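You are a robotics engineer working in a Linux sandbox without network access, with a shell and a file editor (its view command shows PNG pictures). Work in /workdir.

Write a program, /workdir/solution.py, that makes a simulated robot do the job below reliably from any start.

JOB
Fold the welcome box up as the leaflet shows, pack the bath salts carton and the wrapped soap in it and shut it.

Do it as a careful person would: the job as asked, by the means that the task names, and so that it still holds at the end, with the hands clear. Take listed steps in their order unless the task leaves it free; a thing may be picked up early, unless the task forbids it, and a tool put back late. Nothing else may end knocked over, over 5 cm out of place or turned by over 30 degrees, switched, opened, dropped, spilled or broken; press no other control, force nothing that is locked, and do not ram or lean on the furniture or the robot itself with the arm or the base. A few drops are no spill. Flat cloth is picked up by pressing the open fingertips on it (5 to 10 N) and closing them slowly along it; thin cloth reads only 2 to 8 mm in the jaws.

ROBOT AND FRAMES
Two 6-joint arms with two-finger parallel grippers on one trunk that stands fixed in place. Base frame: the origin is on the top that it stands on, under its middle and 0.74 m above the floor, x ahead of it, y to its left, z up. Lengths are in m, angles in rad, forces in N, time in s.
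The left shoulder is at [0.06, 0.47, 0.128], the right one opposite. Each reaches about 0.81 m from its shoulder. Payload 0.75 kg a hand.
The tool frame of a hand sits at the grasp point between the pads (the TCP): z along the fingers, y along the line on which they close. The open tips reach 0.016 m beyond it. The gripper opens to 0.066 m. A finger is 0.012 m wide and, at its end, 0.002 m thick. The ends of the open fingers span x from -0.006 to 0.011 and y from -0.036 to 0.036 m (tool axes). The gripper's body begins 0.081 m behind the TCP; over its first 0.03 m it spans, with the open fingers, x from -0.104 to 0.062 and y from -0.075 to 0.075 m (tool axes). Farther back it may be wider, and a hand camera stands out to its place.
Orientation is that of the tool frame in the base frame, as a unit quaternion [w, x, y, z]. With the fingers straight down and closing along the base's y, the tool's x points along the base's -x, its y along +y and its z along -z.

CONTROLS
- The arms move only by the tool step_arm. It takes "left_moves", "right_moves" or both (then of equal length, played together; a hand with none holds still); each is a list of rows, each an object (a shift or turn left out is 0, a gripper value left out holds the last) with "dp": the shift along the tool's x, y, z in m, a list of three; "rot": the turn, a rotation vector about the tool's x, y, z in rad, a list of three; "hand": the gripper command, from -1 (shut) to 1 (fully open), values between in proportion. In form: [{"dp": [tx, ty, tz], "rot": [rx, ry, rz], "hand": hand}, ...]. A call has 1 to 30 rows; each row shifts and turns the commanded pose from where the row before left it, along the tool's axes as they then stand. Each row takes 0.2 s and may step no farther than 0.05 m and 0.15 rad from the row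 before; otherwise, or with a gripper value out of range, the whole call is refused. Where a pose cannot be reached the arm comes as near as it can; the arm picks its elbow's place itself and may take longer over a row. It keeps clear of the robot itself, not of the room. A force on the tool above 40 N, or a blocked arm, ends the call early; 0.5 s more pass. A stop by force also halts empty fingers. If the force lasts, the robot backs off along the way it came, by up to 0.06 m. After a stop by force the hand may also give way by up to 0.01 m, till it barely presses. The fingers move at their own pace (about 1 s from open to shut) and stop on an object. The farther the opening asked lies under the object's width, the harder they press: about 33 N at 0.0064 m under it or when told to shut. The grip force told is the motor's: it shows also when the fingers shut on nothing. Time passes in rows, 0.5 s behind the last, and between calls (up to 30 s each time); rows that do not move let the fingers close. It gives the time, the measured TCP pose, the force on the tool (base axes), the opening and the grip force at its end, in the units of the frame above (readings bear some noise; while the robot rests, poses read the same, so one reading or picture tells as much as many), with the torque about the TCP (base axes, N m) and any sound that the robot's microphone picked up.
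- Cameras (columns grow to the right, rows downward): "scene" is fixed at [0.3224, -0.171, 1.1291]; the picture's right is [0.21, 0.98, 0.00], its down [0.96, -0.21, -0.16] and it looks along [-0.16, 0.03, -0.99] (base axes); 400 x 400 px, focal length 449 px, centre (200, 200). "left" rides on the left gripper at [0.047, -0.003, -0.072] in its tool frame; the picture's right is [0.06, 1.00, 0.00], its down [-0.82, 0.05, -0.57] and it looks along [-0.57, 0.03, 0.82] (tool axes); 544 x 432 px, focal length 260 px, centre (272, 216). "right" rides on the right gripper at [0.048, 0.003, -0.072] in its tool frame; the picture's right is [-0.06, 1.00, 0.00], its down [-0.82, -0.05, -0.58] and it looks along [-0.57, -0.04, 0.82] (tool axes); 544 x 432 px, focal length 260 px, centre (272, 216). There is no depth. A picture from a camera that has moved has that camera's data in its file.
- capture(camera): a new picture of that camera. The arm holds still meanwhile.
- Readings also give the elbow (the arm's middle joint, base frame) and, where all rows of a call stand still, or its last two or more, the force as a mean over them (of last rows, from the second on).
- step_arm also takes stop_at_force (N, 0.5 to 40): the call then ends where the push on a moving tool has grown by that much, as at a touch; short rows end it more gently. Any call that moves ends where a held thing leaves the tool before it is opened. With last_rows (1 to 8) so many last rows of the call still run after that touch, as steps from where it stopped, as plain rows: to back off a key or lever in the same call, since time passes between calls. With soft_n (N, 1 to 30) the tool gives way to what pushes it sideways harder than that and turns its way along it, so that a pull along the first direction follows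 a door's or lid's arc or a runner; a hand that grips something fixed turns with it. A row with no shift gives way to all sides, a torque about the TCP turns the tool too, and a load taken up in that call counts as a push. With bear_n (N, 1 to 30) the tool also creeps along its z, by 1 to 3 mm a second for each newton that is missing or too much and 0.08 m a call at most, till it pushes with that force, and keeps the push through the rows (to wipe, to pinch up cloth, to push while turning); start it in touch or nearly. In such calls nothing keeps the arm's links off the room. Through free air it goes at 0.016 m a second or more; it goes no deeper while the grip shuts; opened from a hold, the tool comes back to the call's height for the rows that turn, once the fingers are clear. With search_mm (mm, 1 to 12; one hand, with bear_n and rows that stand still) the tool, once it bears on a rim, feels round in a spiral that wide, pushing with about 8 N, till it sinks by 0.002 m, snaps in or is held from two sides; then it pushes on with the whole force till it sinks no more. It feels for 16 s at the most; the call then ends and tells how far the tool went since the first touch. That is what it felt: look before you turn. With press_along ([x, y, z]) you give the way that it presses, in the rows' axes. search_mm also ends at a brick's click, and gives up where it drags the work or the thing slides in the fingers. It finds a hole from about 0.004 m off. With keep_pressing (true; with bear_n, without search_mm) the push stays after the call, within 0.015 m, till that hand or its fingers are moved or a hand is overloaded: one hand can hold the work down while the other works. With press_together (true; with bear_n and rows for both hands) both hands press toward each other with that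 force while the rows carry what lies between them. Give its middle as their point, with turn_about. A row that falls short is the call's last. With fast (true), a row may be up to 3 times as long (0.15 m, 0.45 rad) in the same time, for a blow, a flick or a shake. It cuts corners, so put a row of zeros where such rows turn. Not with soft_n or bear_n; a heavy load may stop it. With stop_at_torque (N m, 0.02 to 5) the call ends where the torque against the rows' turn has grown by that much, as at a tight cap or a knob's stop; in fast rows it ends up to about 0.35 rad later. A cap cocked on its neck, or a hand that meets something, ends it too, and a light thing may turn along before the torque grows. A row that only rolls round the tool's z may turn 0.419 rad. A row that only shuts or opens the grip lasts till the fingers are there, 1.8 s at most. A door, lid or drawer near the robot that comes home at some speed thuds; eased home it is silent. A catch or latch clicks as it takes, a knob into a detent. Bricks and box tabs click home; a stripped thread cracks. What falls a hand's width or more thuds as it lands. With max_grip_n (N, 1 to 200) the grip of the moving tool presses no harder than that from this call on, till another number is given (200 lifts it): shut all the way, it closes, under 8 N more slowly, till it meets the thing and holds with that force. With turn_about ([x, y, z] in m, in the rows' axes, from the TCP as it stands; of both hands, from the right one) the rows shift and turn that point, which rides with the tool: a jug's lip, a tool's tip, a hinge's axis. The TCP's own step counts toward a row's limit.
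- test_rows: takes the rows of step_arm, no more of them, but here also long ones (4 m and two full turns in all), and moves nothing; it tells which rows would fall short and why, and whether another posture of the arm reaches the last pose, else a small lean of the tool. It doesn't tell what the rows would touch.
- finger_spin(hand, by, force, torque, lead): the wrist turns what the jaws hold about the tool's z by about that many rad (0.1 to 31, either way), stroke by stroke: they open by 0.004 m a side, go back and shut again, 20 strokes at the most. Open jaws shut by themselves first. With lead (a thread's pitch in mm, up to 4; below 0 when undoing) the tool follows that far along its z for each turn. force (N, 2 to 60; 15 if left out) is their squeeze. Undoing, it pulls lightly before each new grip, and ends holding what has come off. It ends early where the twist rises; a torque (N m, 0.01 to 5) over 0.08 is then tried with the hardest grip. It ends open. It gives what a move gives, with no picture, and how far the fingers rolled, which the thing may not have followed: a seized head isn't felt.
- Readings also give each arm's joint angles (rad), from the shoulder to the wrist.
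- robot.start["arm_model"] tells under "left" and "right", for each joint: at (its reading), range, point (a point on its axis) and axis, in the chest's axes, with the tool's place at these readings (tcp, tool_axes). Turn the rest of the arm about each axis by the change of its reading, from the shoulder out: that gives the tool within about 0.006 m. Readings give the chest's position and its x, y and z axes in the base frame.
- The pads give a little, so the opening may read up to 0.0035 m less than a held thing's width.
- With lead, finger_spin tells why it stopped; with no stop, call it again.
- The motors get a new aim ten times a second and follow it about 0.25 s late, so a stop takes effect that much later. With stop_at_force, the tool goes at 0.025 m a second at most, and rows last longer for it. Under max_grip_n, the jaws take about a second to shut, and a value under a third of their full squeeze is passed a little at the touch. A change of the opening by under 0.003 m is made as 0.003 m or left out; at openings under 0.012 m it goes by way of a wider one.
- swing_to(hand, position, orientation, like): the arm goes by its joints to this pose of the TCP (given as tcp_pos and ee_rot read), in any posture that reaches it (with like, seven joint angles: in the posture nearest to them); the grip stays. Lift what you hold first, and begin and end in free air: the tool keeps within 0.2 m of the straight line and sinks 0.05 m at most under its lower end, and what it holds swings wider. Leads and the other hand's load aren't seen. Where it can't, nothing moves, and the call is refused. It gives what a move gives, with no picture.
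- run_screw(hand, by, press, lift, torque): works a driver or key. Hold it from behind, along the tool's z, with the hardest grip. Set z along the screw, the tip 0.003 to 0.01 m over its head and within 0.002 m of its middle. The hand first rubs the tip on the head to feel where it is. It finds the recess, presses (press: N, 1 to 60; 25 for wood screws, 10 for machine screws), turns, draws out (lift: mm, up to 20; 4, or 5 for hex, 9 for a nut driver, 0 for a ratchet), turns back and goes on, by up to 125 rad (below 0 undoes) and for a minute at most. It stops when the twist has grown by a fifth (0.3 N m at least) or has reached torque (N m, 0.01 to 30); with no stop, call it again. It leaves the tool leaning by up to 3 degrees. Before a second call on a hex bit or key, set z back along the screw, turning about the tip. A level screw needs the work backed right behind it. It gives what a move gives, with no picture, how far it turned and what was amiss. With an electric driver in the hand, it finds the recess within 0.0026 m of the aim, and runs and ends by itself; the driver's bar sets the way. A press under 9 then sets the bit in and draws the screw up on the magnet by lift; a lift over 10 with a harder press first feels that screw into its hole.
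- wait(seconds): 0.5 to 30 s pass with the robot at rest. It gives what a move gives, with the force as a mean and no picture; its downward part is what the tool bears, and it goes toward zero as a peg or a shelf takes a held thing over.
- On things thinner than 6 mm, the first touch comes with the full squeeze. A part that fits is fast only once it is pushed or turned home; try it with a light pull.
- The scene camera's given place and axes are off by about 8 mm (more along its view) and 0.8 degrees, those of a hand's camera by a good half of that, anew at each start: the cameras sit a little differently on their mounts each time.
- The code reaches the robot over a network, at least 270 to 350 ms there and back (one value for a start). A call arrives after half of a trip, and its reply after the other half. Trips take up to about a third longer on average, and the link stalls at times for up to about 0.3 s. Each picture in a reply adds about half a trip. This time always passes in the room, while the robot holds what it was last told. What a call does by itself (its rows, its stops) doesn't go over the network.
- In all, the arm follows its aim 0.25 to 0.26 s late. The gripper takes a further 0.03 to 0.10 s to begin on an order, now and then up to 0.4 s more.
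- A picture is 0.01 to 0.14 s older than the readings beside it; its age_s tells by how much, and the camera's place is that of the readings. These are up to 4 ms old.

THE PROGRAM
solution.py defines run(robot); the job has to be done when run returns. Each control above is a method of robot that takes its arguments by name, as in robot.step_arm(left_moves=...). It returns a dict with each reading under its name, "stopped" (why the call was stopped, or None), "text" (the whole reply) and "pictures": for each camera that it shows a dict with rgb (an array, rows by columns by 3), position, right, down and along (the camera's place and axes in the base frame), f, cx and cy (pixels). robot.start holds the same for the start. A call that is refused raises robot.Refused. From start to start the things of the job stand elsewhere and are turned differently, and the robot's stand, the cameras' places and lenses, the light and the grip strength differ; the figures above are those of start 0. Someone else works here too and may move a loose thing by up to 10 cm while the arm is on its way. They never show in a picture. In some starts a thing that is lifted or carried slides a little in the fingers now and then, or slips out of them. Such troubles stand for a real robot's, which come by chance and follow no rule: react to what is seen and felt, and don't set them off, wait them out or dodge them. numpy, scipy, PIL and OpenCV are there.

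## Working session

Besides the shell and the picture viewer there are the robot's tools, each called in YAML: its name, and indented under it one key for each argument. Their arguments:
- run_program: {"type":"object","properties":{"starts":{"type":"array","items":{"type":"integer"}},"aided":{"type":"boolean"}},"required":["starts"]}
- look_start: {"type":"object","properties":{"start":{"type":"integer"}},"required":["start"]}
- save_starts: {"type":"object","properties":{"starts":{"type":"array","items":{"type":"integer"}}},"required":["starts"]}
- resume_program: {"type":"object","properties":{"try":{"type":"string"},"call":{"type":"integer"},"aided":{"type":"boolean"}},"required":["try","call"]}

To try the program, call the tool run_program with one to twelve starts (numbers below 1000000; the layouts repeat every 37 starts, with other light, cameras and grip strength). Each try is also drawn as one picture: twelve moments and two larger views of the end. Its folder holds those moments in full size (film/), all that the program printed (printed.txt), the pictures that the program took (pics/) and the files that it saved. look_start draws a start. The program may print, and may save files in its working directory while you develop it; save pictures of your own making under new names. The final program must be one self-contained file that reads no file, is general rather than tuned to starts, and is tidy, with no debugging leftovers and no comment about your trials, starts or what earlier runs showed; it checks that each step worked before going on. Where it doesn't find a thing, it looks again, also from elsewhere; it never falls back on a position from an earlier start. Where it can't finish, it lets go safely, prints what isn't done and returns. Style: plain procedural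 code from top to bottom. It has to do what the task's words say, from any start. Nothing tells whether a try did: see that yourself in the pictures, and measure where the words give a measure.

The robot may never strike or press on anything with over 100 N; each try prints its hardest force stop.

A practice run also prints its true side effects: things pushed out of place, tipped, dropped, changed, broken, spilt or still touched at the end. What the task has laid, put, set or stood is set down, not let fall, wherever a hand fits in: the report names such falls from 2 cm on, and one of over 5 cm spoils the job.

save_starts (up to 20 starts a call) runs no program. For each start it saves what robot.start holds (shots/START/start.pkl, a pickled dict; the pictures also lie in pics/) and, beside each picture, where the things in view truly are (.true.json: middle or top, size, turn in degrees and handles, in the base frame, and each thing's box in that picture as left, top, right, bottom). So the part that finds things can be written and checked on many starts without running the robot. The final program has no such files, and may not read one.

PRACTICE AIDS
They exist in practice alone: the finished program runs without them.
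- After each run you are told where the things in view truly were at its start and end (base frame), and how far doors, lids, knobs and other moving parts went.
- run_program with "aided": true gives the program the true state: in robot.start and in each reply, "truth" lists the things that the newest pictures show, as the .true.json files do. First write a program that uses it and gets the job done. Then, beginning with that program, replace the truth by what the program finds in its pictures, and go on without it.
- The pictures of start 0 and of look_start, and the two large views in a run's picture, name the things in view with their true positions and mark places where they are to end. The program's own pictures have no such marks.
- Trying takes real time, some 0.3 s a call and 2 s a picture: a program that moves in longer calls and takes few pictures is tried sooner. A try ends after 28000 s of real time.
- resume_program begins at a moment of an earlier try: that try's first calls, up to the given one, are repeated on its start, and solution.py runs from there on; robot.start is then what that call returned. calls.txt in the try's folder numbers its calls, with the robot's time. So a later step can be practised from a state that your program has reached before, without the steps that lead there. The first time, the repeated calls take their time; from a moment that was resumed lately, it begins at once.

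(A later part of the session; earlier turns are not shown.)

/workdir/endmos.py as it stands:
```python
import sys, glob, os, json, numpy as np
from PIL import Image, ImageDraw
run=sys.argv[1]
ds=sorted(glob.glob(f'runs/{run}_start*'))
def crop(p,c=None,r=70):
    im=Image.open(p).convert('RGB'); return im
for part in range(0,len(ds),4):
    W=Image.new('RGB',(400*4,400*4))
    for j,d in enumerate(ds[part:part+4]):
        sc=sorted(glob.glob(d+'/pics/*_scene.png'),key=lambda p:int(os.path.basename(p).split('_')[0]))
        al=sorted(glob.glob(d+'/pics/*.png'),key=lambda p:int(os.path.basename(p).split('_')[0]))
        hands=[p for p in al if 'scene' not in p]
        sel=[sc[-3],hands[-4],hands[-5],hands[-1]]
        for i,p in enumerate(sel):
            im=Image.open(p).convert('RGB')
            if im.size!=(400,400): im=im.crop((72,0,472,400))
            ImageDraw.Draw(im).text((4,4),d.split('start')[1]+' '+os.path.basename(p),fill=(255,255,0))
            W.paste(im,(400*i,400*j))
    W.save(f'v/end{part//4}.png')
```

```bash
cd /workdir; python3 endmos.py 101; python3 -c "
from PIL import Image
W=Image.new('RGB',(1500,1000))
for k in range(3):
    im=Image.open('v/end%d.png'%k)
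    for j,c in enumerate((1,3)):
        W.paste(im.crop((400*c,0,400*c+400,1600)).resize((250,1000)),(500*k+250*j,0))
W.save('v/a.png')"; md5sum solution.py old/solution_099.py runs/101_start354/solution.py runs/100_start333/solution.py; wc -l solution.py; grep -nE "open\(|pickle|truth|imwrite|\.save\(|start [0-9]|run [0-9]|TODO|debug" solution.py; head -24 solution.py; cat runs/10[01]_*/printed.txt | sort | uniq -c | cut -c1-150
```

```text
f261c66178e761332f644c62039cfdb2  solution.py
f261c66178e761332f644c62039cfdb2  old/solution_099.py
f261c66178e761332f644c62039cfdb2  runs/101_start354/solution.py
f261c66178e761332f644c62039cfdb2  runs/100_start333/solution.py
2173 solution.py
"""Fold the welcome box, pack the bath salts carton and the wrapped soap in it, and shut it.

Both arms are first calibrated on the flat blank. From then on the program measures the box's folds in its pictures,
does the first thing that is not yet as the leaflet shows it, and measures again.
"""

from collections import Counter
from contextlib import suppress
from itertools import product

import cv2
import numpy as np
from scipy.spatial.distance import cdist
from scipy.spatial.transform import Rotation


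# ---------------------------------------------------------------- frames and joints

HANDS = ("left", "right")
EX, EY, EZ = np.eye(3)
SHOULDER = {"left": np.array([0.06, 0.47, 0.128]), "right": np.array([0.06, -0.47, 0.128])}
JOINT_SIGNS = {"left": np.array([-1, 1, 1, -1, 1, -1]), "right": np.ones(6)}
UPPER_ARM, FOREARM, WRIST_TO_TCP = np.array([0.05955, 0, 0.3]), 0.3, 0.1998
JOINT_RANGE = np.array([[-3.05, 3.05], [-1.81, 1.22], [0.035, 3.1], [-3.05, 3.05], [-1.83, 2.19], [-3.05, 3.05]])
     24 The box is folded, packed and shut.
      1 bath salts carton packed: stopped in row 5 (left hand): the held thing left the tool; the commanded pose is now the measured one
      1 bath salts carton packed: the left hand missed the bath salts carton
      1 front wall up: stopped in row 11 (left hand): the held thing left the tool; the commanded pose is now the measured one
      1 front wall up: stopped in row 8 (left hand): the held thing left the tool; the commanded pose is now the measured one
      1 front wall up: stopped in row 8 (right hand): the force on the tool passed its limit at 40 N (the readings are from after the stop); the comma
      1 front wall up: the left hand missed the bath salts carton
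      1 front wall up: the left hand missed the wrapped soap
      3 side wall+: no room for the right hand
```

View /workdir/v/a.png

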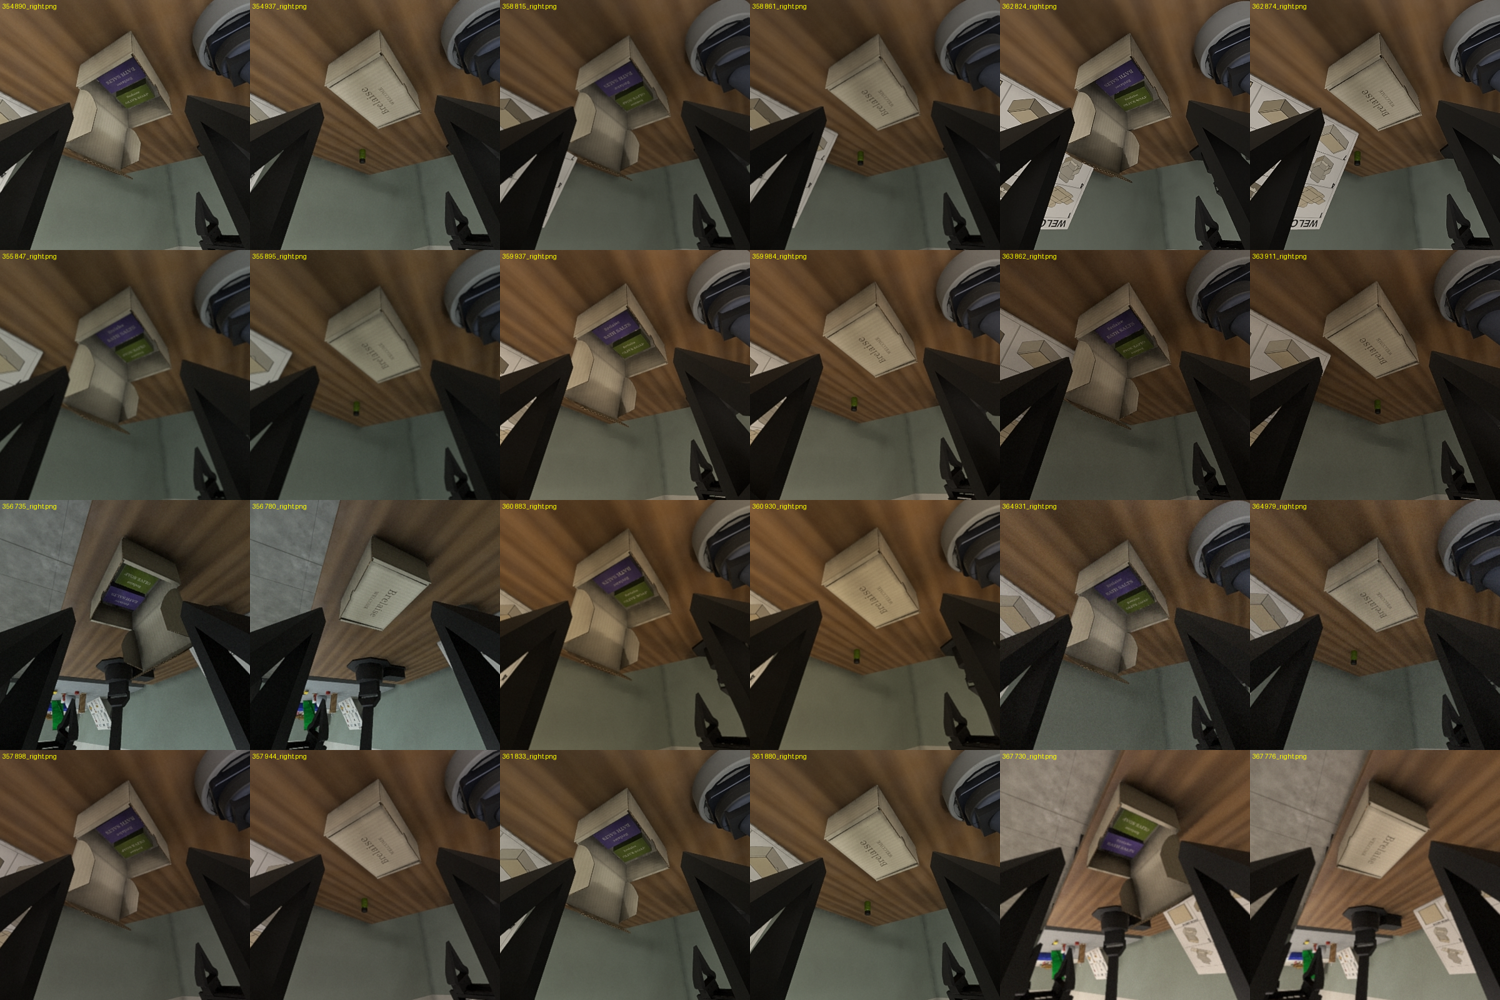

